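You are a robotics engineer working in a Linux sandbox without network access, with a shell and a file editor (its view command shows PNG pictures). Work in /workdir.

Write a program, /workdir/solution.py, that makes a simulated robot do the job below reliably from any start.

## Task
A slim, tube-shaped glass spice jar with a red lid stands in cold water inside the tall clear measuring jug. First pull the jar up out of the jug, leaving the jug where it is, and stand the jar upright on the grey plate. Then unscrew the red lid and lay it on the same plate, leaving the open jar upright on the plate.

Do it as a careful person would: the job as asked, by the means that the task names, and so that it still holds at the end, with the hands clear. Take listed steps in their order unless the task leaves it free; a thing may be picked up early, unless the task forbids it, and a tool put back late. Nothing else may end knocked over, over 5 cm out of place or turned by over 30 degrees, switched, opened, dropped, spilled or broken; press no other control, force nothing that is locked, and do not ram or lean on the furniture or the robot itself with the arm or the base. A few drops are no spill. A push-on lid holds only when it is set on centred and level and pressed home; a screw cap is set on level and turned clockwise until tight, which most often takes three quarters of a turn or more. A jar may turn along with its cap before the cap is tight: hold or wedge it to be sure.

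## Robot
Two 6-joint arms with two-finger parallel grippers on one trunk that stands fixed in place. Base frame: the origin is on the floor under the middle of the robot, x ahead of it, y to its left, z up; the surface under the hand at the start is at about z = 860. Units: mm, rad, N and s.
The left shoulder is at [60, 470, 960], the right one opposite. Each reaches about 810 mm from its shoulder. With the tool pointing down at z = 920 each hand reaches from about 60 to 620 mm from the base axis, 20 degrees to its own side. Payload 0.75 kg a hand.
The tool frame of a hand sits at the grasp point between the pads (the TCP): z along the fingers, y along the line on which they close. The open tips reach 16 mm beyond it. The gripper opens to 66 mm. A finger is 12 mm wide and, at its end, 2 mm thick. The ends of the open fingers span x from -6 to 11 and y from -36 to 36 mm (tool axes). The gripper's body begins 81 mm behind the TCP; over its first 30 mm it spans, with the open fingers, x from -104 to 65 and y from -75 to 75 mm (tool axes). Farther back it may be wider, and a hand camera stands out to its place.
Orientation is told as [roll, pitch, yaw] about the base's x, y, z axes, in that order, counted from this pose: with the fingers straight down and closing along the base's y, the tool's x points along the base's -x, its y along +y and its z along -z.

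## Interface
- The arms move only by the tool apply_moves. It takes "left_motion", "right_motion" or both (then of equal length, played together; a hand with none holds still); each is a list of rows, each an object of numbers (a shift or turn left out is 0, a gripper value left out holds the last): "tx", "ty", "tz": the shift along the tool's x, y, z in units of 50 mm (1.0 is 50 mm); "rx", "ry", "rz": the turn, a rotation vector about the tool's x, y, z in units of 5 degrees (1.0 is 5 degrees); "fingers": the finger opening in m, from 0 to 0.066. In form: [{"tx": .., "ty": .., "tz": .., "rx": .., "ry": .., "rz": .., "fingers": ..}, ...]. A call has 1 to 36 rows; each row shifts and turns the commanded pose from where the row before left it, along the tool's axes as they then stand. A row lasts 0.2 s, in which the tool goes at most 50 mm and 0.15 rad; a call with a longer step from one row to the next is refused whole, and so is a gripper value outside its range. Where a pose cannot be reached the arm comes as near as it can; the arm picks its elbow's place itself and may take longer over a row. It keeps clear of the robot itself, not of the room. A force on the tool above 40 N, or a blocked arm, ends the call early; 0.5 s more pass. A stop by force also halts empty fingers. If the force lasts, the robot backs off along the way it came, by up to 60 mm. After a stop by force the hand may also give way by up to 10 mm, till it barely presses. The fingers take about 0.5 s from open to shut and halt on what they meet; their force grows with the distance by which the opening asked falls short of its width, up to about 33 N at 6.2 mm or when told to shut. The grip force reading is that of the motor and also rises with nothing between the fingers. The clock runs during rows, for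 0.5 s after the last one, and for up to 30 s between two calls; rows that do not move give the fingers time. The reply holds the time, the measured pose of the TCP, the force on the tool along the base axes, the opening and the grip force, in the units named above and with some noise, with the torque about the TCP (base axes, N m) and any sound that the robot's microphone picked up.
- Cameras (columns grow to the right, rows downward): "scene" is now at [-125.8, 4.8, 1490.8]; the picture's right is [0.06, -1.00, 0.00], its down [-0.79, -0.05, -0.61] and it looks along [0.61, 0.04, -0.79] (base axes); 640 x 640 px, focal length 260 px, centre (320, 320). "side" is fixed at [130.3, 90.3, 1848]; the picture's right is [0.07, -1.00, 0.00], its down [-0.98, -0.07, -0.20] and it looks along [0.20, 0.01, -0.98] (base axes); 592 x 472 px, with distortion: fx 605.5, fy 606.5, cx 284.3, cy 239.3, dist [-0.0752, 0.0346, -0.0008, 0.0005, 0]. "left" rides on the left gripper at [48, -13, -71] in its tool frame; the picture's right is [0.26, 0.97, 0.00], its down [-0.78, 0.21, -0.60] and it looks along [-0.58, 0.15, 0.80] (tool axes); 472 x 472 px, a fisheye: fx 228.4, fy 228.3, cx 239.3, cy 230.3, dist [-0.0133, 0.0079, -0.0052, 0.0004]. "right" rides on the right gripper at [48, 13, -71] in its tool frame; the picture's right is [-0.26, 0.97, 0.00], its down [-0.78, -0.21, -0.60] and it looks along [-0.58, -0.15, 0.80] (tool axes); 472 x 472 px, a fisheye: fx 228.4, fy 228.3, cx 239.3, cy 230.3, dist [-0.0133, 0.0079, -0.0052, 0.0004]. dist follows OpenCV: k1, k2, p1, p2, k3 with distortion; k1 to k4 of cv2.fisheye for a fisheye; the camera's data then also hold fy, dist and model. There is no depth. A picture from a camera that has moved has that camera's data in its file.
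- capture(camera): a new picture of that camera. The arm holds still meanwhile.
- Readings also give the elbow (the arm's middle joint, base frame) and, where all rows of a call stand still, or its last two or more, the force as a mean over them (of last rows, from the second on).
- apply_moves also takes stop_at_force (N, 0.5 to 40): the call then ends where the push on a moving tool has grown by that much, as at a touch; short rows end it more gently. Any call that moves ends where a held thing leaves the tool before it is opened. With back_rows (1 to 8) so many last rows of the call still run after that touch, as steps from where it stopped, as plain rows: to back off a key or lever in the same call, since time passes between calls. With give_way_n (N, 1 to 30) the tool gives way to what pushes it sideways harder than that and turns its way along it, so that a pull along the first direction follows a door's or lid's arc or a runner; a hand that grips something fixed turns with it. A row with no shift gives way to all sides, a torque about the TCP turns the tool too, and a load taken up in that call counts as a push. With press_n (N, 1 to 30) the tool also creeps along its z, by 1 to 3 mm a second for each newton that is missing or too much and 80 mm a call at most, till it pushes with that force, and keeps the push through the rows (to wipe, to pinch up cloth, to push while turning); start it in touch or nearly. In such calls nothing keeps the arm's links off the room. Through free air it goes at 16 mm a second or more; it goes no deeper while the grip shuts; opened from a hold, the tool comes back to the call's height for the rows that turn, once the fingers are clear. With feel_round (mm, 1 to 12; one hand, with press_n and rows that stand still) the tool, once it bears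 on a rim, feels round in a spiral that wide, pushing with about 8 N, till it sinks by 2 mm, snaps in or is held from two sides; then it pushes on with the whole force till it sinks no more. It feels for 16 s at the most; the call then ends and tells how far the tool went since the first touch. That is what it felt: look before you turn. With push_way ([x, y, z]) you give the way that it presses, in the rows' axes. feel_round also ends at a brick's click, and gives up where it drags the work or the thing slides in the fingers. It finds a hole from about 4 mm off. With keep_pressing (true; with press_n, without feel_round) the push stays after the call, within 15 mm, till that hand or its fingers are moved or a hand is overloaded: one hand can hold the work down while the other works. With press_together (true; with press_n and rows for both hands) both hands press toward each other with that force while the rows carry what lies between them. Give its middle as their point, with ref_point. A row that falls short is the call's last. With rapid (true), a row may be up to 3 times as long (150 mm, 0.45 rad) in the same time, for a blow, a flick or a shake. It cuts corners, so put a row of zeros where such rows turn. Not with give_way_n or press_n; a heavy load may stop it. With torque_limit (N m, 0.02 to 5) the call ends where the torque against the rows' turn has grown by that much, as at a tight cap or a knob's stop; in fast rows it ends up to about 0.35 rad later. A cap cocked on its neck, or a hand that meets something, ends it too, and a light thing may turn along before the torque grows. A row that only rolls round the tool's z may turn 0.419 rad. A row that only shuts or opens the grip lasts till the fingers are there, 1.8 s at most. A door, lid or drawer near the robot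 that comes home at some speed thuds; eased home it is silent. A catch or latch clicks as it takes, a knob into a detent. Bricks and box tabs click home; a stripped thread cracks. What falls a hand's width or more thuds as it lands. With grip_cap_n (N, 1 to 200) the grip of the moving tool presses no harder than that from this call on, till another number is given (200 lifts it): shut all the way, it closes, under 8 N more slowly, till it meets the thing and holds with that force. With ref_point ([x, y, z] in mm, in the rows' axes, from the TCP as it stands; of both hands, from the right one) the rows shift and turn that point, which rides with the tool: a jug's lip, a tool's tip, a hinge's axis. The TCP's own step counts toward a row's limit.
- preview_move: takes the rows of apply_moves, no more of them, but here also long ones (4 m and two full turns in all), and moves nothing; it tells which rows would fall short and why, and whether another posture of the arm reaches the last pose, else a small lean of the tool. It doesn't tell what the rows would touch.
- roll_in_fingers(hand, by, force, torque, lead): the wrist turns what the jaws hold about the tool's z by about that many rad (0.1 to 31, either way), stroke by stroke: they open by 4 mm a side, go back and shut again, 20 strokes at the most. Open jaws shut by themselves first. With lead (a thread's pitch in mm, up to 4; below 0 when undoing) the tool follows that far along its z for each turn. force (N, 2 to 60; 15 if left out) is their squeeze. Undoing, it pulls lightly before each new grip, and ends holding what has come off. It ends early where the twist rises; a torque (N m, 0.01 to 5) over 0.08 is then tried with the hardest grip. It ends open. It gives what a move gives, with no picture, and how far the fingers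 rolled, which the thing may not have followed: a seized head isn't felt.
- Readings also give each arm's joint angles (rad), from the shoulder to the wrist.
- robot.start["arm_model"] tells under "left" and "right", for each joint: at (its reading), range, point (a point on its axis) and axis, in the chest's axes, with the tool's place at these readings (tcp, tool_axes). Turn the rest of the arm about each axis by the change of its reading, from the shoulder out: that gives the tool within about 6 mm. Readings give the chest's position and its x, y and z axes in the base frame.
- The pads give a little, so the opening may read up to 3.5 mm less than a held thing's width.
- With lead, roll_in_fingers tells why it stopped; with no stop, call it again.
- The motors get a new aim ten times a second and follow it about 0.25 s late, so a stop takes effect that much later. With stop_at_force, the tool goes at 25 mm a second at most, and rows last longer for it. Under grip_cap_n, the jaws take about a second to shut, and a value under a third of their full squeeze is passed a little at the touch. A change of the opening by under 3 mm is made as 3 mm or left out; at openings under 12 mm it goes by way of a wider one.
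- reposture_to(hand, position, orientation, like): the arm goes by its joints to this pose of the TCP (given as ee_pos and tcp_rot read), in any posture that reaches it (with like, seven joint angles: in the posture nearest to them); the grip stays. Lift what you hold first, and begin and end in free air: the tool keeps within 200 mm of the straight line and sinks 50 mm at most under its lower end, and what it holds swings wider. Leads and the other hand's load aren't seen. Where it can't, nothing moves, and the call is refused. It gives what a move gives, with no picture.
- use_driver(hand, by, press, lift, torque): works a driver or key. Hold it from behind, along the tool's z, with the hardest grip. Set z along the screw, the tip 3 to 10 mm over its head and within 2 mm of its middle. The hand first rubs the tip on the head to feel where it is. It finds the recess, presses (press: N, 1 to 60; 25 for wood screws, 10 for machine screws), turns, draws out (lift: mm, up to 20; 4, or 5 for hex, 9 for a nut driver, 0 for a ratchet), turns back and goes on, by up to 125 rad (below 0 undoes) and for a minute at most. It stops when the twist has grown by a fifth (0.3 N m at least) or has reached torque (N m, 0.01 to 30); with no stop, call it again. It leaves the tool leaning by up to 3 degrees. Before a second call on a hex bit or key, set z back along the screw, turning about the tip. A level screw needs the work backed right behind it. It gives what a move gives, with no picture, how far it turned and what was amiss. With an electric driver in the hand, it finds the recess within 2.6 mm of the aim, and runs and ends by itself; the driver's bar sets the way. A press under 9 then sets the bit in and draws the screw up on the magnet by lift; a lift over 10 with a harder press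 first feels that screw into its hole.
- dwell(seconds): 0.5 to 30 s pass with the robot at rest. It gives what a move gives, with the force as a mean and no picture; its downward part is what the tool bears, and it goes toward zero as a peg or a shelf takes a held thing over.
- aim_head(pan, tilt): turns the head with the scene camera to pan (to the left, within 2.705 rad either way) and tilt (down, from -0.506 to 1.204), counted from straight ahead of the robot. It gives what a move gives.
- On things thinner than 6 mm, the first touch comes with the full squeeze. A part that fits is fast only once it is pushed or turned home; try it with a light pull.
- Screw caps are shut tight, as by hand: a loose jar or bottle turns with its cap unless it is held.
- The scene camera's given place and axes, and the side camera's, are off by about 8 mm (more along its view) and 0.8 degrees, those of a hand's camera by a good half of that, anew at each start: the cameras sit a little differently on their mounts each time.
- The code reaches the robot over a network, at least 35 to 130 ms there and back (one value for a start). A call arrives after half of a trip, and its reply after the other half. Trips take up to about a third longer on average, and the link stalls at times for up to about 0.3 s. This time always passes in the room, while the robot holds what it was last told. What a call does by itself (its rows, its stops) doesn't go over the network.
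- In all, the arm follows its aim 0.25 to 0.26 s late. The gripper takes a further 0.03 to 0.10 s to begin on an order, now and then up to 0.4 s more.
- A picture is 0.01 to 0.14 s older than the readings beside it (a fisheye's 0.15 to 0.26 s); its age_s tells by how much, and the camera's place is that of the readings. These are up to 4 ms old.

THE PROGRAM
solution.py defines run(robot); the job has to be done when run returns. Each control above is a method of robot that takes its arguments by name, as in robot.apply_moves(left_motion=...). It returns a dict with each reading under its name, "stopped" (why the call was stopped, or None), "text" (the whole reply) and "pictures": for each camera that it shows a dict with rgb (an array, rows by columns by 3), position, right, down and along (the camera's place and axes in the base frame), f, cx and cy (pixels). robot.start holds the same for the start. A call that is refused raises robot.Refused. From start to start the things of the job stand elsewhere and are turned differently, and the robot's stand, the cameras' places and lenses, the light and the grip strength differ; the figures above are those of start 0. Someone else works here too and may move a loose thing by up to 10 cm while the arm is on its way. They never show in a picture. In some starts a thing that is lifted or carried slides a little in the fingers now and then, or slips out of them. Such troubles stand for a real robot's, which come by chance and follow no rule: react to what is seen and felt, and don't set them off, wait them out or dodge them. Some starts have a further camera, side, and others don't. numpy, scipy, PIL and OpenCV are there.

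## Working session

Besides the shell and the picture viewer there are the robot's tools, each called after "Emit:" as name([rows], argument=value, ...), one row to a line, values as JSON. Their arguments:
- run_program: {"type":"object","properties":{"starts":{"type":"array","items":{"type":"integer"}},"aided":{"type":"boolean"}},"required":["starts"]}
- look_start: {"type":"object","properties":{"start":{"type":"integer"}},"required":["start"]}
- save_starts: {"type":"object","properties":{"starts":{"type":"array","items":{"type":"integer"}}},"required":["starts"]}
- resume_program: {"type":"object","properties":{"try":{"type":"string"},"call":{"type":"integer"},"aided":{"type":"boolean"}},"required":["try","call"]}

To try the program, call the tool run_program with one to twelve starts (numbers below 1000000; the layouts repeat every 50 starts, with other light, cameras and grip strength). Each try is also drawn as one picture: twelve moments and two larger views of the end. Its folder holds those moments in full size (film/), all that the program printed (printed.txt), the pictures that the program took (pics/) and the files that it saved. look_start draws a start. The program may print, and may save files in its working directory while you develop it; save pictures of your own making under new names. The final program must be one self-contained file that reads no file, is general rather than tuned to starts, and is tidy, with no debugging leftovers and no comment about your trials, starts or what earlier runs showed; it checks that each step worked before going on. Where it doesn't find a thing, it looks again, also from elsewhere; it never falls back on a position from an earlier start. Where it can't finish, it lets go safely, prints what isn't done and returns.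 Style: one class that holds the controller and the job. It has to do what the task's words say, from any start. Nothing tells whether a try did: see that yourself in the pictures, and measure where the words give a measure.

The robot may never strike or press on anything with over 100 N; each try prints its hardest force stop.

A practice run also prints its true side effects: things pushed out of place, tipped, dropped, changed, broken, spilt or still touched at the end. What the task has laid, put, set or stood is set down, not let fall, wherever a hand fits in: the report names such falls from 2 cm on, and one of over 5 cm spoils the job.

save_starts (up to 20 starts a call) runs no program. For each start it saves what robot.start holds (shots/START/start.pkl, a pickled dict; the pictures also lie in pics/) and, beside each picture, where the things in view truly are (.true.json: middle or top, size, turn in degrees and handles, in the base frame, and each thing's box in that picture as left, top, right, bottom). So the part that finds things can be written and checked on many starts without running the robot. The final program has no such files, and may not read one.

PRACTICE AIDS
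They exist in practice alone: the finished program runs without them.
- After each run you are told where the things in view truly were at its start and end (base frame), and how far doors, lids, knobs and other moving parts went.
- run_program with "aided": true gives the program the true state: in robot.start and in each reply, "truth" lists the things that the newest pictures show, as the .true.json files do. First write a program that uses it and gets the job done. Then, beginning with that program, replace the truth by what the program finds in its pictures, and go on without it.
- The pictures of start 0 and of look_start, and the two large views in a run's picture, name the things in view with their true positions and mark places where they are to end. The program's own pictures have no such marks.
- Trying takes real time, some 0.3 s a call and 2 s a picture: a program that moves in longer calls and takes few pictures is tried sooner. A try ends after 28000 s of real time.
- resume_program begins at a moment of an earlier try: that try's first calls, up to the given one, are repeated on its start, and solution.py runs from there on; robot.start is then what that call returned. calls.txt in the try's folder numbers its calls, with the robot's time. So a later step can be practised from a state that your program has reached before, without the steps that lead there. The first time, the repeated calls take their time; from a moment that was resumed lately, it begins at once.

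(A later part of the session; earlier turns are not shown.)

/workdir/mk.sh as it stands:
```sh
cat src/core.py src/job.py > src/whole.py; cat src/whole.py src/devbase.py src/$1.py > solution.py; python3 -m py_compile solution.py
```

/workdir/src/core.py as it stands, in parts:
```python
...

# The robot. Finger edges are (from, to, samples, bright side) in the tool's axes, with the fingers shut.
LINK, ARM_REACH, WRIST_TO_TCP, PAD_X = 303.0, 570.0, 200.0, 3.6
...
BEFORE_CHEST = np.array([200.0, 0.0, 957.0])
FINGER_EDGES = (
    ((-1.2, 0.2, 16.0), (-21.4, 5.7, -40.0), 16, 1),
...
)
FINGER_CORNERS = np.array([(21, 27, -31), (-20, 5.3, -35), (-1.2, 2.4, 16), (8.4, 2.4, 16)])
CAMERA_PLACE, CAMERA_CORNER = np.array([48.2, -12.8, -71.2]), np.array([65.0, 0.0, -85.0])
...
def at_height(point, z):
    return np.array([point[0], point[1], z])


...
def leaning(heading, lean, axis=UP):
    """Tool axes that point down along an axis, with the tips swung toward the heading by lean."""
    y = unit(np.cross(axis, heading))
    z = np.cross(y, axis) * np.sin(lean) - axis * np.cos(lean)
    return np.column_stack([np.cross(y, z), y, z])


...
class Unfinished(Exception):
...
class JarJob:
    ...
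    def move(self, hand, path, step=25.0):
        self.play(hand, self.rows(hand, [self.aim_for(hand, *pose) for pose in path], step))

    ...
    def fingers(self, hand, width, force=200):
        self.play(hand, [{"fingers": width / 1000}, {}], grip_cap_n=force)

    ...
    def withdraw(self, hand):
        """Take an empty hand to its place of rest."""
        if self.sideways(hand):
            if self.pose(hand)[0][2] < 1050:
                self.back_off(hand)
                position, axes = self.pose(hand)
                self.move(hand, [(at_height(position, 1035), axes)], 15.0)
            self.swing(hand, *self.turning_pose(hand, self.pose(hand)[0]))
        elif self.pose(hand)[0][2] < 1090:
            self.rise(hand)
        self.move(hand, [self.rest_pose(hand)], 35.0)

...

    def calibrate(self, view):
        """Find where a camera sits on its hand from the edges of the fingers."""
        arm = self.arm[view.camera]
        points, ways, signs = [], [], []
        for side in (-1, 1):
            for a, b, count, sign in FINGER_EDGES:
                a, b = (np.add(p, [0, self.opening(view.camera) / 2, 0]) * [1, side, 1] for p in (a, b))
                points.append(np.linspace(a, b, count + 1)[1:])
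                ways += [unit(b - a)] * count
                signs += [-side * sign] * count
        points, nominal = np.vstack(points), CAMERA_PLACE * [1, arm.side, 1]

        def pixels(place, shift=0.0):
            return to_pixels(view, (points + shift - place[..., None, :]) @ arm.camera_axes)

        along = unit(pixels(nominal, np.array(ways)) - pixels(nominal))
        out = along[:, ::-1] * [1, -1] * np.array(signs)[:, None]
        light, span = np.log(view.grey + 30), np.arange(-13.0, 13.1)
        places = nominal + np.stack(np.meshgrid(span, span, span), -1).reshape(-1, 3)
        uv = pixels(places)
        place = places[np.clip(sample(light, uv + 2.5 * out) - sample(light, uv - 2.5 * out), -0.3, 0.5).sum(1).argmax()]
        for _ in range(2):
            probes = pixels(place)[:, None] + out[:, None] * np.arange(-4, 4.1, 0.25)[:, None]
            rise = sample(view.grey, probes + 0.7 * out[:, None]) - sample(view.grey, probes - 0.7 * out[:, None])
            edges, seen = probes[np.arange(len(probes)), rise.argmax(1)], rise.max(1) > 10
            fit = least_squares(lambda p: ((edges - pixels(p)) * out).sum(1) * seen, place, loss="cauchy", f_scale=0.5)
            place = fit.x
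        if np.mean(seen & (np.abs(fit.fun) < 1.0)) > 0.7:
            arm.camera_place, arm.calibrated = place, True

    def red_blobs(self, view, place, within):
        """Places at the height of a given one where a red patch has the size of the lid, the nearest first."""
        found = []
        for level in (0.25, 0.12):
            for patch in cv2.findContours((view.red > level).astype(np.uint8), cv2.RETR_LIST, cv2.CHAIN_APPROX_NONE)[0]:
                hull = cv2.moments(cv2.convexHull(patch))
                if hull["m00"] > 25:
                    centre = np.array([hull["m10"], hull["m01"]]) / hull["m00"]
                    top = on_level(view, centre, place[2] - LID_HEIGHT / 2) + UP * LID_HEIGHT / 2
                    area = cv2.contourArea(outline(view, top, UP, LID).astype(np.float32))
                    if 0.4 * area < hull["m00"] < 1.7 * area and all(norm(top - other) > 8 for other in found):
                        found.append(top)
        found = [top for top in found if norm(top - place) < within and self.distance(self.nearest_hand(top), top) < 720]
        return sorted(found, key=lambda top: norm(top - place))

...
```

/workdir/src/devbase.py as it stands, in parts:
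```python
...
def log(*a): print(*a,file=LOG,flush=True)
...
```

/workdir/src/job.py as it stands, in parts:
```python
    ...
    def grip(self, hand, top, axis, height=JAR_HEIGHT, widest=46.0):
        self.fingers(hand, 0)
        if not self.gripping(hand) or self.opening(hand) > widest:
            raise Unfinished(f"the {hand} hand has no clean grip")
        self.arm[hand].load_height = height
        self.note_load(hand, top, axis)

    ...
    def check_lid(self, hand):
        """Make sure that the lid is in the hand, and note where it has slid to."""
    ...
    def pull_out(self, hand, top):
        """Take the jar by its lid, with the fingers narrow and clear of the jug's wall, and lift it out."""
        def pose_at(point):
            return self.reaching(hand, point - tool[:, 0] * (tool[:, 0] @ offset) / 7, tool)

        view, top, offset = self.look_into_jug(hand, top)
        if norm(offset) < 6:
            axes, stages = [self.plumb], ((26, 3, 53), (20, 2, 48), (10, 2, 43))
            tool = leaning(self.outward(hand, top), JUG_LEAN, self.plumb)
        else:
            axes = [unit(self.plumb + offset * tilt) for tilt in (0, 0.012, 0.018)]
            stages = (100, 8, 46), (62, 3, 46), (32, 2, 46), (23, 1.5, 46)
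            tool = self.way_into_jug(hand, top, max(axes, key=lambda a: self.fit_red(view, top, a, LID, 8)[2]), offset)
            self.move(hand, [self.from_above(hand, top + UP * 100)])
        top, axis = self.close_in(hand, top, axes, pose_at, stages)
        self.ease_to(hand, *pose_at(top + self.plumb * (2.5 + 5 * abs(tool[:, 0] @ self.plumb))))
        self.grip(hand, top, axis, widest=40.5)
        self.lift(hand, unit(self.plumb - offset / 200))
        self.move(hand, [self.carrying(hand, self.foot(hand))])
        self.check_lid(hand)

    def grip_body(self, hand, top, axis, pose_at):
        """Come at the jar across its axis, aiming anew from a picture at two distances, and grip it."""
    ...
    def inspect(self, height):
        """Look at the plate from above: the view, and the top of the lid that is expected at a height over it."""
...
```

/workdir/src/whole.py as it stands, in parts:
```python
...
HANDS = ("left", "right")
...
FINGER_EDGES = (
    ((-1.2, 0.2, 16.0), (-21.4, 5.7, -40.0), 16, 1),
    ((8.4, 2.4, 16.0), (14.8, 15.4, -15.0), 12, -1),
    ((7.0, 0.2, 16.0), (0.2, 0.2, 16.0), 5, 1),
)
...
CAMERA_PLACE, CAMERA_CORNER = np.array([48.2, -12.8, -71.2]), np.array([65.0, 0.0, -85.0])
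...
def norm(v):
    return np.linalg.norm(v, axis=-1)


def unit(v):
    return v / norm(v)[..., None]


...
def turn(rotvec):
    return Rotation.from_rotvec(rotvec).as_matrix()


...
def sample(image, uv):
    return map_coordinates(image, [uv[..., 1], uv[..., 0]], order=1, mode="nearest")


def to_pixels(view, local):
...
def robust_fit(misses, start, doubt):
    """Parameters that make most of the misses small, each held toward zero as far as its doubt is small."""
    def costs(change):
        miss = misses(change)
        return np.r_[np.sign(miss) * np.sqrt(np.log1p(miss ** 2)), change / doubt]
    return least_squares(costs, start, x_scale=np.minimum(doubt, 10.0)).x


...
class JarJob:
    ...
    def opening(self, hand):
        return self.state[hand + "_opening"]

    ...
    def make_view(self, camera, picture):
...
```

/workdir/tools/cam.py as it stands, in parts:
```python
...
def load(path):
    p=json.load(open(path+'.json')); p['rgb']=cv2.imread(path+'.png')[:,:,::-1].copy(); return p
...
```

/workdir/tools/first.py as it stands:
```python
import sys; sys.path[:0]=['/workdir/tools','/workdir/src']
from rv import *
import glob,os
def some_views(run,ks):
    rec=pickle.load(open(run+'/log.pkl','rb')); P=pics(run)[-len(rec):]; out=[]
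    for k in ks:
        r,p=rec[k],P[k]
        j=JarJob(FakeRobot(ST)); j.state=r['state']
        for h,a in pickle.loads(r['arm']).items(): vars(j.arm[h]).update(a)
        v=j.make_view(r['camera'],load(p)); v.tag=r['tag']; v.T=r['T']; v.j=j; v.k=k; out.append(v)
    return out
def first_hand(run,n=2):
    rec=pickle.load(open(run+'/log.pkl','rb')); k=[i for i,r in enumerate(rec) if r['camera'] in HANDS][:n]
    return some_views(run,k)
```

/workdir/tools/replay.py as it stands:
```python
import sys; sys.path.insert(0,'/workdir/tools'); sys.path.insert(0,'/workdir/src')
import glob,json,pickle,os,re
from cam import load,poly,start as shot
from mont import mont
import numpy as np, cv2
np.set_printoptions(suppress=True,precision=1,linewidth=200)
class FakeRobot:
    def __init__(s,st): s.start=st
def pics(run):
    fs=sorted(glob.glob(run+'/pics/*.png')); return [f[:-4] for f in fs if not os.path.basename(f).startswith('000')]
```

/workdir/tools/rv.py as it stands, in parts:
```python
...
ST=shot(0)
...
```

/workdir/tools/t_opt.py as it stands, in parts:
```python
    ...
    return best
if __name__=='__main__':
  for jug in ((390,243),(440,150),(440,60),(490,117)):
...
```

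View /workdir/out/m.png

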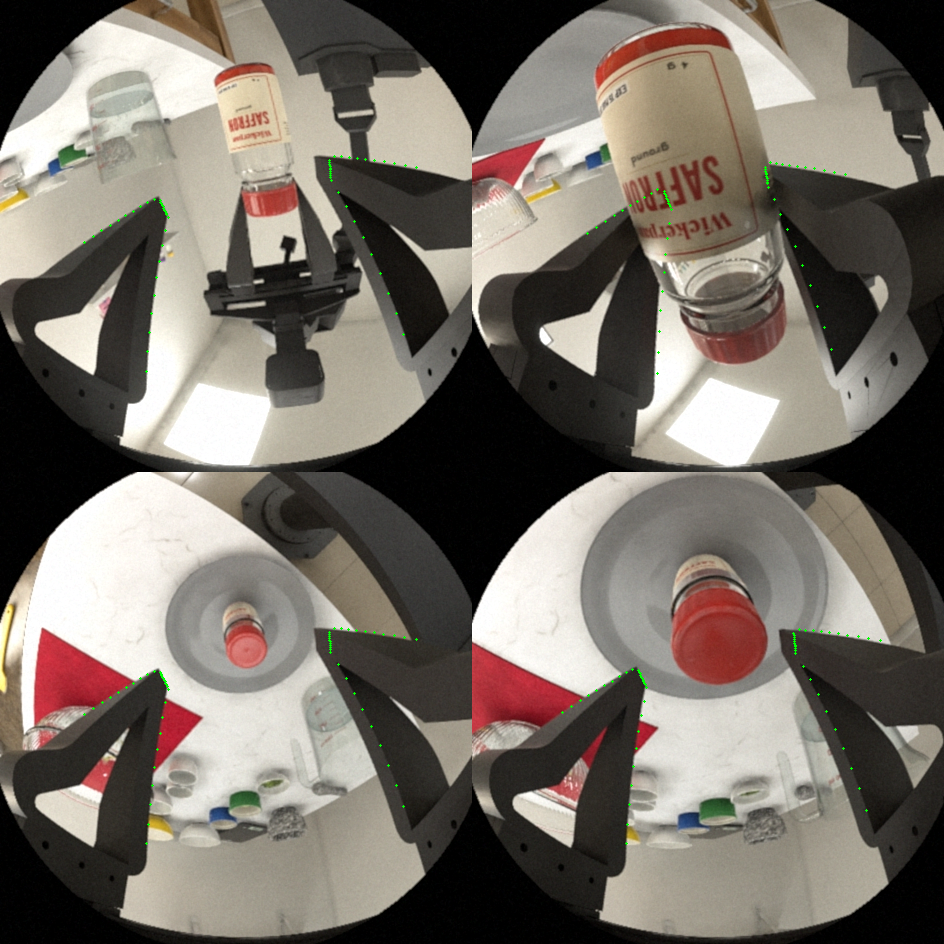

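```bash
cd /workdir && cat tools/rv.py && cat > tools/mkcal.py <<'E'
import sys; sys.path[:0]=['/workdir/tools','/workdir/src']
from first import *
data=[]
for run in sorted(glob.glob('runs/030_*')+glob.glob('runs/037_*')+glob.glob('runs/039_*')+glob.glob('runs/038_*')):
    rec=pickle.load(open(run+'/log.pkl','rb')); P=pics(run)[-len(rec):]
    for h in HANDS:
        items=[(load(run+'/pics/000_'+h+'.png'),66.0,-1)]
        for k,(r,p) in enumerate(zip(rec,P)):
            if r['camera']==h and pickle.loads(r['arm'])[h]['load'] is None and len(items)<6: items.append((load(p),r['state'][h+'_opening'],k))
        data.append((run[5:],h,items))
pickle.dump(data,open('out/cal.pkl','wb')); print(len(data))
E
python3 tools/mkcal.py; nproc
```

```text
import sys; sys.path.insert(0,'/workdir/tools')
from replay import *
import importlib
from whole import *
from types import SimpleNamespace
def views(run,J=None):
    s=int(run.split('start')[-1])%50
    rec=pickle.load(open(run+'/log.pkl','rb')); P=pics(run)[-len(rec):]
    out=[]
    for r,p in zip(rec,P):
        j=(J or JarJob)(FakeRobot(ST)); j.state=r['state']
        for h,a in pickle.loads(r['arm']).items(): vars(j.arm[h]).update(a)
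        v=j.make_view(r['camera'],load(p)); v.tag=r['tag']; v.T=r['T']; v.j=j; v.path=p; out.append(v)
    return out
ST=shot(0)
def bgr(v,k=1): return cv2.resize(v.rgb[:,:,::-1].astype(np.uint8),None,fx=k,fy=k,interpolation=cv2.INTER_CUBIC)
2Traceback (most recent call last):
  File "/workdir/tools/mkcal.py", line 7, in <module>
    items=[(load(run+'/pics/000_'+h+'.png'),66.0,-1)]
            ~~~~^^^^^^^^^^^^^^^^^^^^^^^^^^^
  File "/workdir/tools/cam.py", line 34, in load
    p=json.load(open(path+'.json')); p['rgb']=cv2.imread(path+'.png')[:,:,::-1].copy(); return p
                ~~~~^^^^^^^^^^^^^^
FileNotFoundError: [Errno 2] No such file or directory: 'runs/030_start10133/pics/000_left.png.json'
```

```bash
cd /workdir && sed -i "s/+h+'.png')/+h)/" tools/mkcal.py && python3 tools/mkcal.py && cat > tools/t_cal.py <<'E'
import sys,time; sys.path[:0]=['/workdir/tools','/workdir/src']
from first import *
np.set_printoptions(suppress=True,precision=1,linewidth=220)
data=pickle.load(open('out/cal.pkl','rb'))
def evaluate(cal,name):
    res=[];t0=time.time()
    for run,h,items in data:
        out=[]
        for pic,op,k in items:
            j=JarJob(FakeRobot(ST)); j.state[h+'_opening']=op; j.arm[h].calibrated=True
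            v=j.make_view(h,pic); j.arm[h].calibrated=False
            cal(j,v); out.append((j.arm[h].calibrated,j.arm[h].camera_place.copy(),op,getattr(j,'info',None)))
        res.append((run,h,out))
    pickle.dump(res,open(f'out/cal_{name}.pkl','wb')); report(res); print('time',time.time()-t0)
def report(res):
    errs=[];n=0;ok=0
    for run,h,out in res:
        G=np.array([o[1] for o in out if o[0]]); n+=len(out); ok+=len(G)
        if len(G)<len(out)/2 : print(run,h,'few',len(G),len(out))
        if len(G)>2:
            e=norm(G-np.median(G,0)); errs+=list(e)
            if e.max()>3.5: print(run,h,np.median(G,0),e)
    print('ok',ok,n,'err pct',np.percentile(errs,[50,90,99,100]))
if __name__=='__main__': evaluate(JarJob.calibrate,'cur')
E
python3 tools/t_cal.py
```

```text
96
037_start3000 right few 1 5
037_start3202 right few 1 5
037_start3606 right [ 48.3  13.4 -70.7] [0.1 7.  7.  0.1 0.1 0.4]
037_start3707 right [ 46.9  14.9 -80.2] [0.8 6.3 1.  0.  0.1 0.1]
037_start3909 right [ 50.9  10.5 -77.7] [0.1 8.7 8.8 0.1 0.2 0.1]
037_start4111 right [ 48.1  14.5 -71.4] [0.2 0.2 6.7 0.1 0.1 0.2]
038_start5411 left few 0 6
038_start5936 right few 1 6
038_start6002 right [ 43.7  10.  -64.2] [7.3 0.  0.1]
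039_start5008 right [ 48.8  13.7 -67.3] [0.  0.  7.1 0.1]
039_start5534 right [ 42.8  10.4 -67.5] [4. 4. 4. 4.]
039_start6422 right [ 41.7  11.3 -68.7] [0.4 9.4 0.4 0.4]
039_start6733 right [ 55.8  14.9 -78.2] [0.1 0.5 6.  0.1]
ok 463 516 err pct [0.1 0.6 7.1 9.4]
time 82.30189275741577
```

```bash
cd /workdir && cat > tools/cal2.py <<'E'
import sys,time; sys.path[:0]=['/workdir/tools','/workdir/src']
from t_cal import *
def calibrate(self, view, draw=False):
        arm = self.arm[view.camera]
        points, ways, signs, groups = [], [], [], []
        for side in (-1, 1):
            for a, b, count, sign in FINGER_EDGES:
                a, b = (np.add(p, [0, self.opening(view.camera) / 2, 0]) * [1, side, 1] for p in (a, b))
                points.append(np.linspace(a, b, count + 1)[1:])
                ways += [unit(b - a)] * count
                signs += [-side * sign] * count
                groups += [len(points)] * count
        points, nominal = np.vstack(points), CAMERA_PLACE * [1, arm.side, 1]; groups=np.array(groups)

        def pixels(place, shift=0.0, spin=np.zeros(3)):
            return to_pixels(view, (points + shift - place[..., None, :]) @ turn(spin) @ arm.camera_axes)

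        along = unit(pixels(nominal, np.array(ways)) - pixels(nominal))
        out = along[:, ::-1] * [1, -1] * np.array(signs)[:, None]
        light, span = np.log(view.grey + 30), np.arange(-13.0, 13.1)
        places = nominal + np.stack(np.meshgrid(span, span, span), -1).reshape(-1, 3)
        uv = pixels(places)
        place = places[np.clip(sample(light, uv + 2.5 * out) - sample(light, uv - 2.5 * out), -0.3, 0.5).sum(1).argmax()]
        x=np.r_[place-nominal,0,0,0]
        for _ in range(3):
            probes = pixels(nominal+x[:3],0,x[3:])[:, None] + out[:, None] * np.arange(-4, 4.1, 0.25)[:, None]
            rise = sample(view.grey, probes + 0.7 * out[:, None]) - sample(view.grey, probes - 0.7 * out[:, None])
            edges, seen = probes[np.arange(len(probes)), rise.argmax(1)], rise.max(1) > 10
            miss=lambda c:((edges - pixels(nominal+c[:3],0,c[3:])) * out).sum(1) * seen
            x=robust_fit(lambda c:miss(c)/0.5,x,np.array([20,20,20,SW,SW,SW]))
        good=seen & (np.abs(miss(x)) < 1.0)
        self.info=(np.degrees(x[3:]),np.array([good[groups==g].mean() for g in range(1,7)]),miss(x))
        self.px=pixels(nominal+x[:3],0,x[3:]); self.good=good
        arm.camera_place=nominal+x[:3]
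        if good.mean() > 0.7: arm.calibrated=True
SW=0.01
if __name__=='__main__':
  ims=[]
  for run,h,items in data:
    if (run,h) in [('038_start5411','left'),('037_start3000','right'),('037_start3202','right'),('038_start5936','right'),('039_start6422','right'),('037_start3909','right')]:
        for n,(pic,op,k) in enumerate(items):
            j=JarJob(FakeRobot(ST)); j.state[h+'_opening']=op; j.arm[h].calibrated=True
            v=j.make_view(h,pic); j.arm[h].calibrated=False; calibrate(j,v); print(run,h,k,op,j.arm[h].calibrated,j.arm[h].camera_place,*j.info[:2])
            if n==0:
                im=bgr(v)
                for p,g in zip(j.px,j.good): cv2.circle(im,tuple(np.round(p).astype(int).tolist()),1,(0,255,0) if g else (0,0,255),-1)
                ims.append(im[100:420])
  cv2.imwrite('out/m.png',np.vstack([np.hstack(ims[:3]),np.hstack(ims[3:])]))
E
python3 tools/cal2.py
```

```text
037_start3000 right -1 66.0 True [ 50.7  12.  -66.1] [ 0.3 -0.4  0.2] [1. 1. 1. 1. 1. 1.]
037_start3000 right 9 66.0 True [ 48.5   5.8 -59.2] [-0.3 -0.3 -1.9] [1.  1.  0.8 0.9 1.  0. ]
037_start3000 right 10 66.0 True [ 48.5   5.8 -59.3] [-0.3 -0.2 -1.9] [1.  1.  1.  0.9 1.  0. ]
037_start3000 right 20 66.0 True [ 48.6   5.8 -59.2] [-0.3 -0.3 -1.9] [1.  1.  0.6 0.9 1.  0. ]
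037_start3000 right 21 66.0 True [ 48.6   5.9 -59.3] [-0.2 -0.3 -1.9] [1.  1.  1.  0.9 1.  0. ]
037_start3202 right -1 66.0 True [ 53.   11.  -75.4] [0.  0.3 0.4] [1. 1. 1. 1. 1. 1.]
037_start3202 right 9 66.0 True [ 50.5   5.3 -67.9] [-0.4  0.5 -1.4] [1.  1.  1.  0.9 1.  0. ]
037_start3202 right 10 66.0 True [ 50.5   5.2 -67.9] [-0.5  0.5 -1.4] [1.  1.  1.  0.9 1.  0. ]
037_start3202 right 21 66.0 True [ 50.4   5.2 -67.9] [-0.4  0.5 -1.5] [1.  1.  1.  0.9 0.7 0. ]
037_start3202 right 22 66.0 True [ 50.4   5.2 -67.9] [-0.5  0.5 -1.5] [1.  1.  1.  0.9 1.  0. ]
037_start3909 right -1 66.0 True [ 51.3  11.1 -76.6] [-0.2 -0.3  0.6] [1.  1.  1.  1.  1.  0.8]
037_start3909 right 9 66.0 True [ 49.    6.  -68.9] [-0.4 -0.4 -1. ] [1.  1.  1.  0.9 1.  0. ]
037_start3909 right 10 66.0 True [ 48.9   5.8 -68.9] [-0.5 -0.3 -1. ] [1.  1.  0.6 0.9 1.  0. ]
037_start3909 right 15 66.0 True [ 51.3  11.3 -76.5] [-0.1 -0.4  0.7] [0.9 0.3 1.  1.  1.  1. ]
037_start3909 right 16 66.0 True [ 51.3  11.2 -76.6] [-0.2 -0.4  0.7] [0.9 0.3 1.  1.  1.  1. ]
037_start3909 right 17 60.0 True [ 51.1  11.5 -76.8] [ 0.1 -0.2  0.7] [1.  0.6 1.  0.9 1.  1. ]
038_start5411 left -1 66.0 True [ 51.2  -9.4 -70.6] [ 0.6  0.4 -0.6] [1. 1. 1. 1. 1. 1.]
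038_start5411 left 1 66.0 True [ 51.2  -9.3 -70.7] [ 0.6  0.4 -0.5] [1.  1.  1.  1.  0.8 1. ]
038_start5411 left 2 66.0 True [ 51.2  -9.4 -70.7] [ 0.5  0.4 -0.6] [1.  1.  1.  0.9 1.  1. ]
038_start5411 left 3 45.0 True [ 51.3  -9.6 -71.1] [ 0.5  0.5 -0.7] [0.7 1.  1.  0.9 0.9 1. ]
038_start5411 left 4 45.0 True [ 51.2  -9.5 -71.1] [ 0.5  0.5 -0.6] [0.7 1.  1.  1.  1.  1. ]
038_start5411 left 8 66.0 True [ 51.2  -9.4 -70.7] [ 0.6  0.4 -0.6] [1.  1.  1.  1.  0.9 1. ]
038_start5936 right -1 66.0 True [ 49.4  16.6 -70.3] [0.1 0.1 0.4] [1. 1. 1. 1. 1. 1.]
038_start5936 right 15 65.9 True [ 47.6  11.3 -64.1] [-0.3  0.1 -1.2] [1.  1.  0.8 0.9 0.9 0. ]
038_start5936 right 16 65.9 True [ 47.7  11.4 -64.1] [-0.2  0.1 -1.2] [1.  1.  1.  0.9 0.9 0. ]
038_start5936 right 18 65.9 True [ 47.6  11.5 -64.1] [-0.2  0.1 -1.2] [1.  1.  0.8 0.9 0.8 0. ]
038_start5936 right 19 65.9 True [ 47.7  11.5 -64.1] [-0.1  0.1 -1.2] [1.  1.  1.  0.9 1.  0. ]
038_start5936 right 21 65.9 True [ 47.7  11.4 -64.1] [-0.2  0.1 -1.2] [1.  1.  1.  0.9 0.9 0. ]
039_start6422 right -1 66.0 True [ 41.9  11.3 -67.5] [-0.5 -0.3  0.5] [0.9 1.  1.  0.9 1.  1. ]
039_start6422 right 16 66.1 True [ 39.7   6.2 -59.7] [-0.8 -0.2 -0.8] [1.  1.  0.2 0.9 0.9 0. ]
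039_start6422 right 17 66.1 True [ 39.7   6.2 -59.7] [-0.9 -0.2 -0.9] [1.  1.  0.4 0.9 0.9 0. ]
039_start6422 right 23 65.8 True [ 41.8  11.3 -67.5] [-0.5 -0.3  0.5] [0.9 0.4 1.  1.  1.  1. ]
039_start6422 right 24 60.0 True [ 42.   11.3 -67.8] [-0.5 -0.3  0.4] [0.9 0.2 1.  1.  1.  1. ]
039_start6422 right 25 60.0 True [ 42.   11.3 -68. ] [-0.5 -0.2  0.5] [0.9 0.8 1.  1.  1.  1. ]
```

View /workdir/out/m.png

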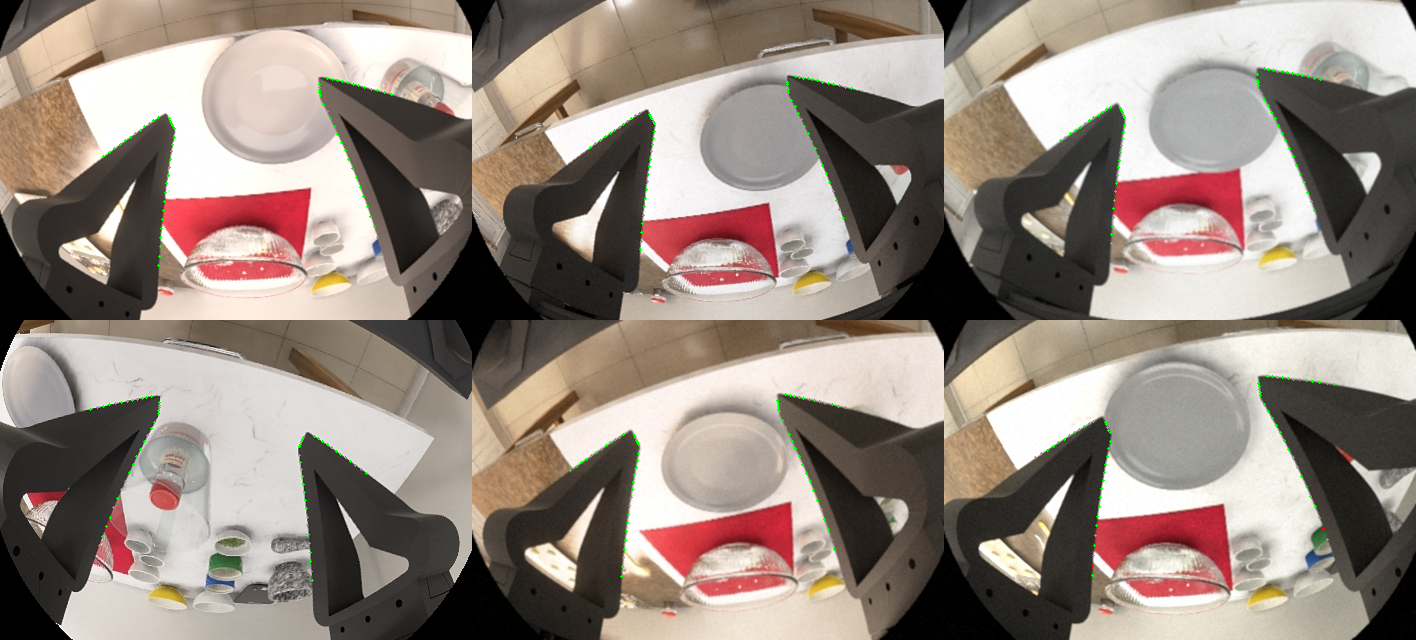

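```bash
cd /workdir && python3 - <<'E'
s=open('src/core.py').read()
old=s[s.index('    def calibrate(self, view):'):s.index('    def red_blobs')]
new='''    def calibrate(self, view):
        """Find how a camera sits on its hand from the edges of the fingers."""
        def pixels(shift, spin=np.zeros(3)):
            return to_pixels(view, (points - arm.camera_place - shift[..., None, :]) @ turn(spin) @ arm.camera_axes)

        def misses(change):
            return ((edges - pixels(change[:3], change[3:])) * out).sum(1)

        arm, gap = self.arm[view.camera], [0, self.opening(view.camera) / 2, 0]
        lines = np.array([(np.linspace(a, b, 13)[1:] + gap) * [1, side, 1] for side in (1, -1) for a, b in FINGER_EDGES])
        points = np.concatenate([lines[:3], lines[3:, ::-1]]).reshape(-1, 3)
        along = unit(np.gradient(pixels(np.zeros(3)).reshape(6, -1, 2), axis=1)).reshape(-1, 2)
        out = along[:, ::-1] * [-1, 1]
        light, span = np.log(view.grey + 30), np.arange(-14.0, 14.1)
        shifts = np.stack(np.meshgrid(span, span, span), -1).reshape(-1, 3)
        uv = pixels(shifts)
        scores = np.clip(sample(light, uv + 2.5 * out) - sample(light, uv - 2.5 * out), -0.3, 0.5).sum(1)
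        change = np.r_[shifts[scores.argmax()], 0, 0, 0]
        for _ in range(3):
            probes = pixels(change[:3], change[3:])[:, None] + out[:, None] * np.arange(-4, 4.1, 0.25)[:, None]
            rise = sample(view.grey, probes + 0.7 * out[:, None]) - sample(view.grey, probes - 0.7 * out[:, None])
            edges, seen = probes[np.arange(len(probes)), rise.argmax(1)], rise.max(1) > 10
            change = robust_fit(lambda c: misses(c) * seen / 0.5, change, np.repeat([20, 0.01], 3))
        if np.reshape(seen & (np.abs(misses(change)) < 1.0), (6, -1)).mean(1).min() > 0.4:
            arm.camera_place, arm.camera_axes = arm.camera_place + change[:3], turn(change[3:]) @ arm.camera_axes
            arm.calibrated = True

'''
s=s.replace(old,new)
old=s[s.index('FINGER_EDGES = ('):s.index('FINGER_CORNERS =')]
new='''FINGER_EDGES = (((-1.2, 0.2, 16.0), (-21.4, 5.7, -40.0)), ((14.8, 15.4, -15.0), (8.4, 2.4, 16.0)),
                ((7.0, 0.2, 16.0), (0.2, 0.2, 16.0)))
'''
s=s.replace(old,new)
s=s.replace("# The robot. Finger edges are (from, to, samples, bright side) in the tool's axes, with the fingers shut.","# The robot. A finger's edges and corners are in the tool's axes, with the fingers shut.")
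s=s.replace('''        lines = np.array([(np.linspace(a, b, 13)[1:] + gap) * [1, side, 1] for side in (1, -1) for a, b in FINGER_EDGES])
        points = np.concatenate([lines[:3], lines[3:, ::-1]]).reshape(-1, 3)
''','''        lines = np.array([np.linspace(a, b, 14)[1:-1] + gap for a, b in FINGER_EDGES])
        points = np.vstack([*lines, *lines[:, ::-1] * [1, -1, 1]])
''')
open('src/core.py','w').write(s)
E
sh mk.sh exp15; python3 tools/t_cal.py; python3 - <<'E'
import pickle,numpy as np
a=pickle.load(open('/workdir/out/cal_cur.pkl','rb')); print(sum(o[0][0] for r,h,o in a),len(a))
E
```

```text
ok 470 516 err pct [0.1 0.4 0.7 0.9]
time 112.4327871799469
90 96
```

```bash
cd /workdir && cat > /tmp/v.py <<'E'
import sys; sys.path[:0]=['/workdir/tools','/workdir/src']
from t_cal import *
import inspect,textwrap,whole
src=textwrap.dedent(inspect.getsource(JarJob.calibrate)).replace("    if np.reshape(","    self.px=pixels(change[:3],change[3:]); self.good=seen&(np.abs(misses(change))<1)\n    if np.reshape(")
exec(src,vars(whole))
a=pickle.load(open('/workdir/out/cal_cur.pkl','rb')); ims=[]
for (run,h,items),(_,_,o) in zip(data,a):
    if not o[0][0]:
        pic,op,k=items[0]
        j=JarJob(FakeRobot(ST)); j.arm[h].calibrated=True
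        v=j.make_view(h,pic); whole.calibrate(j,v); print(run,h,[int(x[0]) for x in o],j.good.reshape(6,-1).mean(1))
        im=bgr(v)
        for p,g in zip(j.px,j.good): cv2.circle(im,tuple(np.round(p).astype(int).tolist()),1,(0,255,0) if g else (0,0,255),-1)
        ims.append(im[100:420])
cv2.imwrite('out/m.png',np.vstack([np.hstack(ims[:3]),np.hstack(ims[3:6])]))
E
python3 /tmp/v.py
```

```text
030_start7513 left [0, 1, 1, 1, 1, 0] [1.  1.  1.  0.6 0.1 0.9]
037_start3303 left [0, 1, 1, 1, 1, 1] [1.  1.  1.  0.5 0.2 0.1]
037_start3909 left [0, 1, 1, 1, 1, 1] [1.  1.  1.  1.  0.9 0.3]
038_start5008 left [0, 1, 1, 1, 1, 1] [1.  1.  1.  0.3 0.  0. ]
038_start5306 left [0, 1, 1, 1, 1, 1] [1.  1.  1.  0.4 0.2 0. ]
039_start5008 left [0, 1, 1, 1, 1, 1] [1.  1.  1.  0.3 0.  0. ]
```

View /workdir/out/m.png

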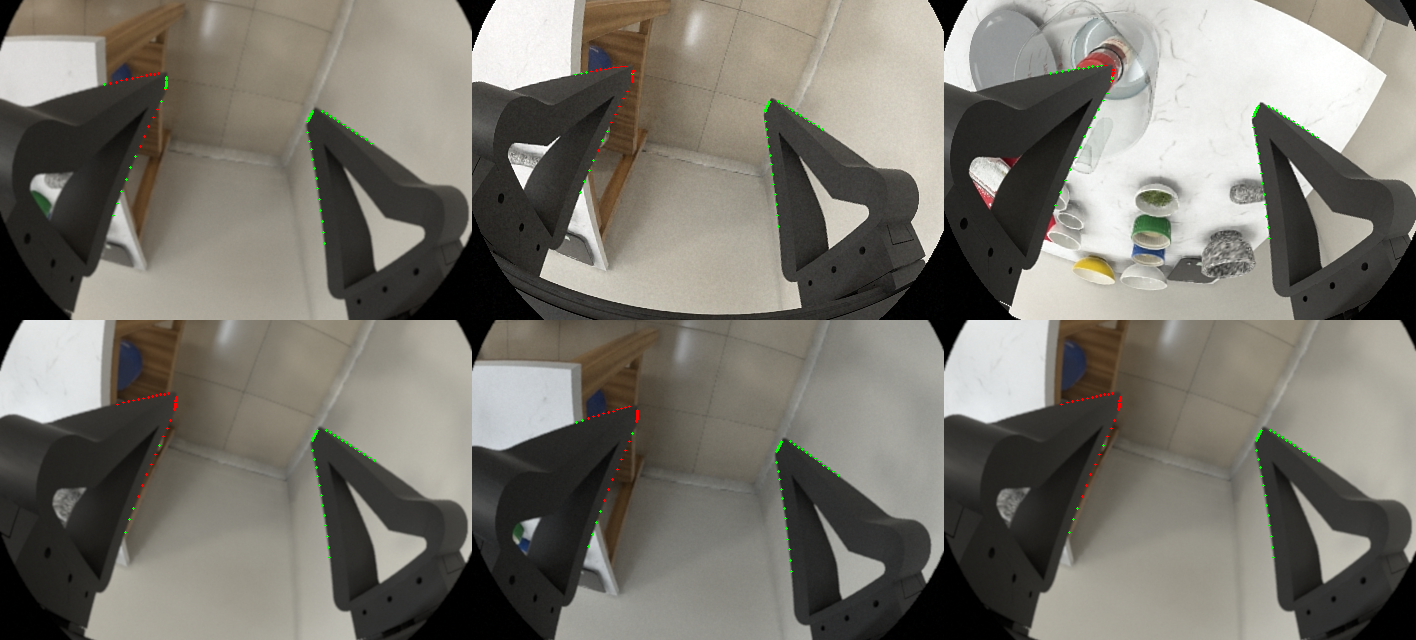

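```bash
cd /workdir && python3 - <<'E'
s=open('src/job.py').read()
s=s.replace('''        self.grip(hand, top, axis, widest=40.5)
''','''        self.grip(hand, top, axis, widest=40.5)
        self.check_lid(hand)
        if self.arm[hand].load[0][2] > 7.5:
            self.arm[hand].load = None
            raise Unfinished("the fingers have too little of the lid")
''')
open('src/job.py','w').write(s)
s=open('src/core.py').read()
s=s.replace('''                self.move(hand, [(at_height(position, 1035), axes)], 15.0)
''','''                self.move(hand, [(at_height(position, 1035), leaning(axes[:, 2], 1.35))], 15.0)
''')
open('src/core.py','w').write(s)
E
cat src/full.py; sh mk.sh full; cp src/core.py src/core_v8.py; cp src/job.py src/job_v8.py
```

```text
def run(robot):
    j=Dev(robot); j.run(); j.mark('end')
```

Emit:
run_program(starts=[70012,70113,70214,70315,70416,70517,70618,70719,70820,70921,71022,71123], aided=true)

```text
start 70012: the program ran to its end; ended at 456 s after 270 calls; force stops 0; side effects: none; picture: runs/040_start70012/film.png
truly, at the start (base frame, mm): saffron jar middle [432.0, 100.0, 914.0], turned -90.0 degrees; side plate middle [476.0, -135.0, 870.0], turned 145.0 degrees; lid middle [432.0, 100.0, 958.0], turned -90.0 degrees; measuring jug middle [447.0, 100.0, 932.0], turned 0.0 degrees; pestle middle [622.0, 400.0, 879.0], turned -82.0 degrees; utensil drawer middle [563.0, 60.0, 742.0], slid to 0.0 (shut 0.0, open 340.0); dish of chopped pistachios middle [700.0, 200.0, 875.0], turned -90.0 degrees
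truly, at the end (base frame, mm): saffron jar middle [496.0, -122.0, 916.0], turned -37.0 degrees; side plate middle [476.0, -141.0, 870.0], turned 148.0 degrees; lid middle [453.0, -161.0, 875.0], turned 152.0 degrees; measuring jug middle [446.0, 100.0, 932.0], turned 0.0 degrees; pestle middle [622.0, 400.0, 879.0], turned -82.0 degrees
truly, parts that move: utensil drawer slides from 0 (shut) to 340 (open) mm: 0 at the start, 0 to 0 on the way, 0 at the end
Trouble in stand_jar: stopped in row 6 (left hand): the held thing left the tool; the commanded pose is now the measured one
Trouble in stand_jar: stopped in row 6 (left hand): the held thing left the tool; the commanded pose is now the measured one
Trouble in unscrew: stopped in row 11 (right hand): the held thing left the tool; the commanded pose is now the measured one
Done: the open jar and its lid are on the plate.

start 70113: the program ran to its end; ended at 266 s after 170 calls; force stops 0; side effects: none; picture: runs/040_start70113/film.png
truly, at the start (base frame, mm): saffron jar middle [461.0, 150.0, 914.0], turned -90.0 degrees; side plate middle [457.0, -247.0, 870.0], turned 143.0 degrees; lid middle [461.0, 150.0, 958.0], turned -90.0 degrees; measuring jug middle [476.0, 150.0, 932.0], turned 0.0 degrees
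truly, at the end (base frame, mm): saffron jar middle [484.0, -242.0, 916.0], turned 157.0 degrees; side plate middle [457.0, -247.0, 870.0], turned 143.0 degrees; lid middle [428.0, -261.0, 875.0], turned 1.0 degrees; measuring jug middle [476.0, 150.0, 932.0], turned 0.0 degrees
truly, parts that move: utensil drawer slides from 0 (shut) to 340 (open) mm: 0 at the start, 0 to 0 on the way, 0 at the end; linen drawer slides from 0 (shut) to 340 (open) mm: 0 at the start, 0 to 0 on the way, 0 at the end
Done: the open jar and its lid are on the plate.

start 70214: the program ran to its end; ended at 279 s after 171 calls; force stops 0; side effects: none; picture: runs/040_start70214/film.png
truly, at the start (base frame, mm): saffron jar middle [490.0, 260.0, 914.0], turned -90.0 degrees; side plate middle [460.0, -139.0, 870.0], turned 96.0 degrees; lid middle [490.0, 260.0, 958.0], turned -90.0 degrees; measuring jug middle [505.0, 260.0, 932.0], turned 0.0 degrees; dish of chopped pistachios middle [700.0, 300.0, 875.0], turned -90.0 degrees; utensil drawer middle [563.0, 160.0, 742.0], slid to 0.0 (shut 0.0, open 340.0)
truly, at the end (base frame, mm): saffron jar middle [477.0, -124.0, 916.0], turned 152.0 degrees; side plate middle [460.0, -139.0, 870.0], turned 96.0 degrees; measuring jug middle [505.0, 260.0, 932.0], turned 0.0 degrees; lid middle [435.0, -159.0, 875.0], turned -13.0 degrees
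truly, parts that move: utensil drawer slides from 0 (shut) to 340 (open) mm: 0 at the start, 0 to 0 on the way, 0 at the end; linen drawer slides from 0 (shut) to 340 (open) mm: 0 at the start, 0 to 0 on the way, 0 at the end
Done: the open jar and its lid are on the plate.

start 70315: the program ran to its end; ended at 302 s after 185 calls; force stops 0; side effects: none; picture: runs/040_start70315/film.png
truly, at the start (base frame, mm): saffron jar middle [438.0, 100.0, 914.0], turned -90.0 degrees; side plate middle [461.0, -244.0, 870.0], turned -3.0 degrees; lid middle [438.0, 100.0, 958.0], turned -90.0 degrees; measuring jug middle [453.0, 100.0, 932.0], turned 0.0 degrees
truly, at the end (base frame, mm): saffron jar middle [480.0, -230.0, 916.0], turned 161.0 degrees; side plate middle [461.0, -244.0, 870.0], turned -3.0 degrees; lid middle [433.0, -261.0, 875.0], turned -7.0 degrees; measuring jug middle [453.0, 100.0, 932.0], turned 0.0 degrees; pestle middle [628.0, 400.0, 879.0], turned -82.0 degrees
truly, parts that move: utensil drawer slides from 0 (shut) to 340 (open) mm: 0 at the start, 0 to 0 on the way, 0 at the end; linen drawer slides from 0 (shut) to 340 (open) mm: 0 at the start, 0 to 0 on the way, 0 at the end
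Done: the open jar and its lid are on the plate.

start 70416: the program ran to its end; ended at 253 s after 171 calls; force stops 0; side effects: none; picture: runs/040_start70416/film.png
truly, at the start (base frame, mm): saffron jar middle [390.0, 134.0, 914.0], turned -90.0 degrees; side plate middle [373.0, -119.0, 870.0], turned 8.0 degrees; lid middle [390.0, 134.0, 958.0], turned -90.0 degrees; measuring jug middle [405.0, 134.0, 932.0], turned 0.0 degrees; dish of chopped pistachios middle [600.0, 300.0, 875.0], turned -90.0 degrees; utensil drawer middle [463.0, 160.0, 742.0], slid to 0.0 (shut 0.0, open 340.0); pestle middle [580.0, 434.0, 879.0], turned -82.0 degrees
truly, at the end (base frame, mm): saffron jar middle [391.0, -104.0, 916.0], turned -175.0 degrees; side plate middle [373.0, -119.0, 870.0], turned 9.0 degrees; measuring jug middle [405.0, 134.0, 932.0], turned 0.0 degrees; lid middle [351.0, -144.0, 875.0], turned 19.0 degrees; pestle middle [580.0, 434.0, 879.0], turned -82.0 degrees; dish of chopped pistachios middle [600.0, 300.0, 875.0], turned -90.0 degrees; spatula middle [630.0, -385.0, 864.0], turned -8.0 degrees
truly, parts that move: utensil drawer slides from 0 (shut) to 340 (open) mm: 0 at the start, 0 to 0 on the way, 0 at the end; linen drawer slides from 0 (shut) to 340 (open) mm: 0 at the start, 0 to 0 on the way, 0 at the end
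Done: the open jar and its lid are on the plate.

start 70517: the program ran to its end; ended at 286 s after 178 calls; force stops 0; side effects: none; picture: runs/040_start70517/film.png
truly, at the start (base frame, mm): saffron jar middle [490.0, 250.0, 914.0], turned -90.0 degrees; side plate middle [457.0, -13.0, 870.0], turned -44.0 degrees; lid middle [490.0, 250.0, 958.0], turned -90.0 degrees; measuring jug middle [505.0, 250.0, 932.0], turned 0.0 degrees
truly, at the end (base frame, mm): saffron jar middle [474.0, 10.0, 916.0], turned 156.0 degrees; side plate middle [456.0, -14.0, 870.0], turned -44.0 degrees; measuring jug middle [505.0, 250.0, 932.0], turned 0.0 degrees; lid middle [436.0, -36.0, 875.0], turned -7.0 degrees
truly, parts that move: utensil drawer slides from 0 (shut) to 340 (open) mm: 0 at the start, 0 to 0 on the way, 0 at the end
Done: the open jar and its lid are on the plate.

start 70618: the program ran to its end; ended at 273 s after 173 calls; force stops 0; side effects: none; picture: runs/040_start70618/film.png
truly, at the start (base frame, mm): saffron jar middle [390.0, 142.0, 914.0], turned -90.0 degrees; side plate middle [384.0, -233.0, 870.0], turned -167.0 degrees; lid middle [390.0, 142.0, 958.0], turned -90.0 degrees; measuring jug middle [405.0, 142.0, 932.0], turned 0.0 degrees; dish of chopped pistachios middle [600.0, 200.0, 875.0], turned -90.0 degrees; utensil drawer middle [463.0, 60.0, 742.0], slid to 0.0 (shut 0.0, open 340.0); pestle middle [580.0, 442.0, 879.0], turned -82.0 degrees; pinch bowl middle [663.0, -11.0, 881.0], turned -90.0 degrees
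truly, at the end (base frame, mm): saffron jar middle [410.0, -216.0, 916.0], turned 167.0 degrees; side plate middle [384.0, -233.0, 870.0], turned -167.0 degrees; lid middle [358.0, -250.0, 875.0], turned 12.0 degrees; measuring jug middle [405.0, 142.0, 932.0], turned 0.0 degrees; pestle middle [580.0, 442.0, 879.0], turned -82.0 degrees; dish of chopped pistachios middle [600.0, 200.0, 875.0], turned -90.0 degrees
truly, parts that move: utensil drawer slides from 0 (shut) to 340 (open) mm: 0 at the start, 0 to 0 on the way, 0 at the end; linen drawer slides from 0 (shut) to 340 (open) mm: 0 at the start, 0 to 0 on the way, 0 at the end
Done: the open jar and its lid are on the plate.

start 70719: the program ran to its end; ended at 268 s after 168 calls; force stops 0; side effects: none; picture: runs/040_start70719/film.png
truly, at the start (base frame, mm): saffron jar middle [408.0, 150.0, 914.0], turned -90.0 degrees; side plate middle [380.0, -232.0, 870.0], turned -89.0 degrees; lid middle [408.0, 150.0, 958.0], turned -90.0 degrees; measuring jug middle [423.0, 150.0, 932.0], turned 0.0 degrees; dish of chopped pistachios middle [650.0, 250.0, 875.0], turned -90.0 degrees; utensil drawer middle [513.0, 110.0, 742.0], slid to 0.0 (shut 0.0, open 340.0)
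truly, at the end (base frame, mm): saffron jar middle [400.0, -212.0, 916.0], turned 145.0 degrees; side plate middle [380.0, -232.0, 870.0], turned -89.0 degrees; lid middle [355.0, -251.0, 875.0], turned -12.0 degrees; measuring jug middle [423.0, 150.0, 932.0], turned 0.0 degrees; pestle middle [598.0, 450.0, 879.0], turned -82.0 degrees
truly, parts that move: utensil drawer slides from 0 (shut) to 340 (open) mm: 0 at the start, 0 to 0 on the way, 0 at the end; linen drawer slides from 0 (shut) to 340 (open) mm: 0 at the start, 0 to 0 on the way, 0 at the end
Done: the open jar and its lid are on the plate.

start 70820: the program ran to its end; ended at 299 s after 182 calls; force stops 0; side effects: none; picture: runs/040_start70820/film.png
truly, at the start (base frame, mm): saffron jar middle [395.0, 200.0, 914.0], turned -90.0 degrees; side plate middle [405.0, -124.0, 870.0], turned 56.0 degrees; lid middle [395.0, 200.0, 958.0], turned -90.0 degrees; measuring jug middle [410.0, 200.0, 932.0], turned 0.0 degrees; dish of chopped pistachios middle [650.0, 300.0, 875.0], turned -90.0 degrees; pestle middle [585.0, 500.0, 879.0], turned -82.0 degrees
truly, at the end (base frame, mm): saffron jar middle [424.0, -106.0, 916.0], turned 175.0 degrees; side plate middle [405.0, -124.0, 870.0], turned 56.0 degrees; measuring jug middle [410.0, 200.0, 932.0], turned 0.0 degrees; lid middle [383.0, -148.0, 875.0], turned 5.0 degrees; pestle middle [585.0, 500.0, 879.0], turned -82.0 degrees
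truly, parts that move: utensil drawer slides from 0 (shut) to 340 (open) mm: 0 at the start, 0 to 0 on the way, 0 at the end; linen drawer slides from 0 (shut) to 340 (open) mm: 0 at the start, 0 to 0 on the way, 0 at the end
Done: the open jar and its lid are on the plate.

start 70921: the program ran to its end; ended at 276 s after 172 calls; force stops 0; side effects: none; picture: runs/040_start70921/film.png
truly, at the start (base frame, mm): saffron jar middle [390.0, 82.0, 914.0], turned -90.0 degrees; side plate middle [328.0, -228.0, 870.0], turned 75.0 degrees; lid middle [390.0, 82.0, 958.0], turned -90.0 degrees; measuring jug middle [405.0, 82.0, 932.0], turned 0.0 degrees; dish of chopped pistachios middle [600.0, 250.0, 875.0], turned -90.0 degrees; utensil drawer middle [463.0, 110.0, 742.0], slid to 0.0 (shut 0.0, open 340.0); pestle middle [580.0, 382.0, 879.0], turned -82.0 degrees; pinch bowl middle [663.0, 39.0, 881.0], turned -90.0 degrees
truly, at the end (base frame, mm): saffron jar middle [353.0, -208.0, 916.0], turned -171.0 degrees; side plate middle [328.0, -228.0, 870.0], turned 75.0 degrees; lid middle [306.0, -249.0, 875.0], turned 14.0 degrees; measuring jug middle [405.0, 82.0, 932.0], turned 0.0 degrees; pestle middle [580.0, 382.0, 879.0], turned -82.0 degrees; dish of chopped pistachios middle [600.0, 250.0, 875.0], turned -90.0 degrees
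truly, parts that move: utensil drawer slides from 0 (shut) to 340 (open) mm: 0 at the start, 0 to 0 on the way, 0 at the end; linen drawer slides from 0 (shut) to 340 (open) mm: 0 at the start, 0 to 0 on the way, 0 at the end
Done: the open jar and its lid are on the plate.

start 71022: the program ran to its end; ended at 314 s after 187 calls; force stops 0; side effects: none; picture: runs/040_start71022/film.png
truly, at the start (base frame, mm): saffron jar middle [410.0, 150.0, 914.0], turned -90.0 degrees; side plate middle [401.0, -50.0, 870.0], turned -74.0 degrees; lid middle [410.0, 150.0, 958.0], turned -90.0 degrees; measuring jug middle [425.0, 150.0, 932.0], turned 0.0 degrees; dish of chopped pistachios middle [650.0, 250.0, 875.0], turned -90.0 degrees; pestle middle [600.0, 450.0, 879.0], turned -82.0 degrees; utensil drawer middle [513.0, 110.0, 742.0], slid to 0.0 (shut 0.0, open 340.0)
truly, at the end (base frame, mm): saffron jar middle [426.0, -19.0, 916.0], turned -167.0 degrees; side plate middle [401.0, -50.0, 870.0], turned -74.0 degrees; measuring jug middle [425.0, 150.0, 932.0], turned 0.0 degrees; lid middle [383.0, -77.0, 875.0], turned 26.0 degrees; pestle middle [600.0, 450.0, 879.0], turned -82.0 degrees
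truly, parts that move: utensil drawer slides from 0 (shut) to 340 (open) mm: 0 at the start, 0 to 0 on the way, 0 at the end
Done: the open jar and its lid are on the plate.

start 71123: the program ran to its end; ended at 317 s after 189 calls; force stops 0; side effects: none; picture: runs/040_start71123/film.png
truly, at the start (base frame, mm): saffron jar middle [440.0, 65.0, 914.0], turned -90.0 degrees; side plate middle [387.0, -154.0, 870.0], turned -170.0 degrees; lid middle [440.0, 65.0, 958.0], turned -90.0 degrees; measuring jug middle [455.0, 65.0, 932.0], turned 0.0 degrees; dish of chopped pistachios middle [650.0, 200.0, 875.0], turned -90.0 degrees; utensil drawer middle [513.0, 60.0, 742.0], slid to 0.0 (shut 0.0, open 340.0); pestle middle [630.0, 365.0, 879.0], turned -82.0 degrees
truly, at the end (base frame, mm): saffron jar middle [400.0, -139.0, 916.0], turned 178.0 degrees; side plate middle [385.0, -156.0, 870.0], turned -170.0 degrees; lid middle [361.0, -178.0, 875.0], turned 18.0 degrees; measuring jug middle [455.0, 65.0, 932.0], turned 0.0 degrees; pestle middle [630.0, 365.0, 879.0], turned -82.0 degrees
truly, parts that move: utensil drawer slides from 0 (shut) to 340 (open) mm: 0 at the start, 0 to 0 on the way, 0 at the end
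Done: the open jar and its lid are on the plate.
```

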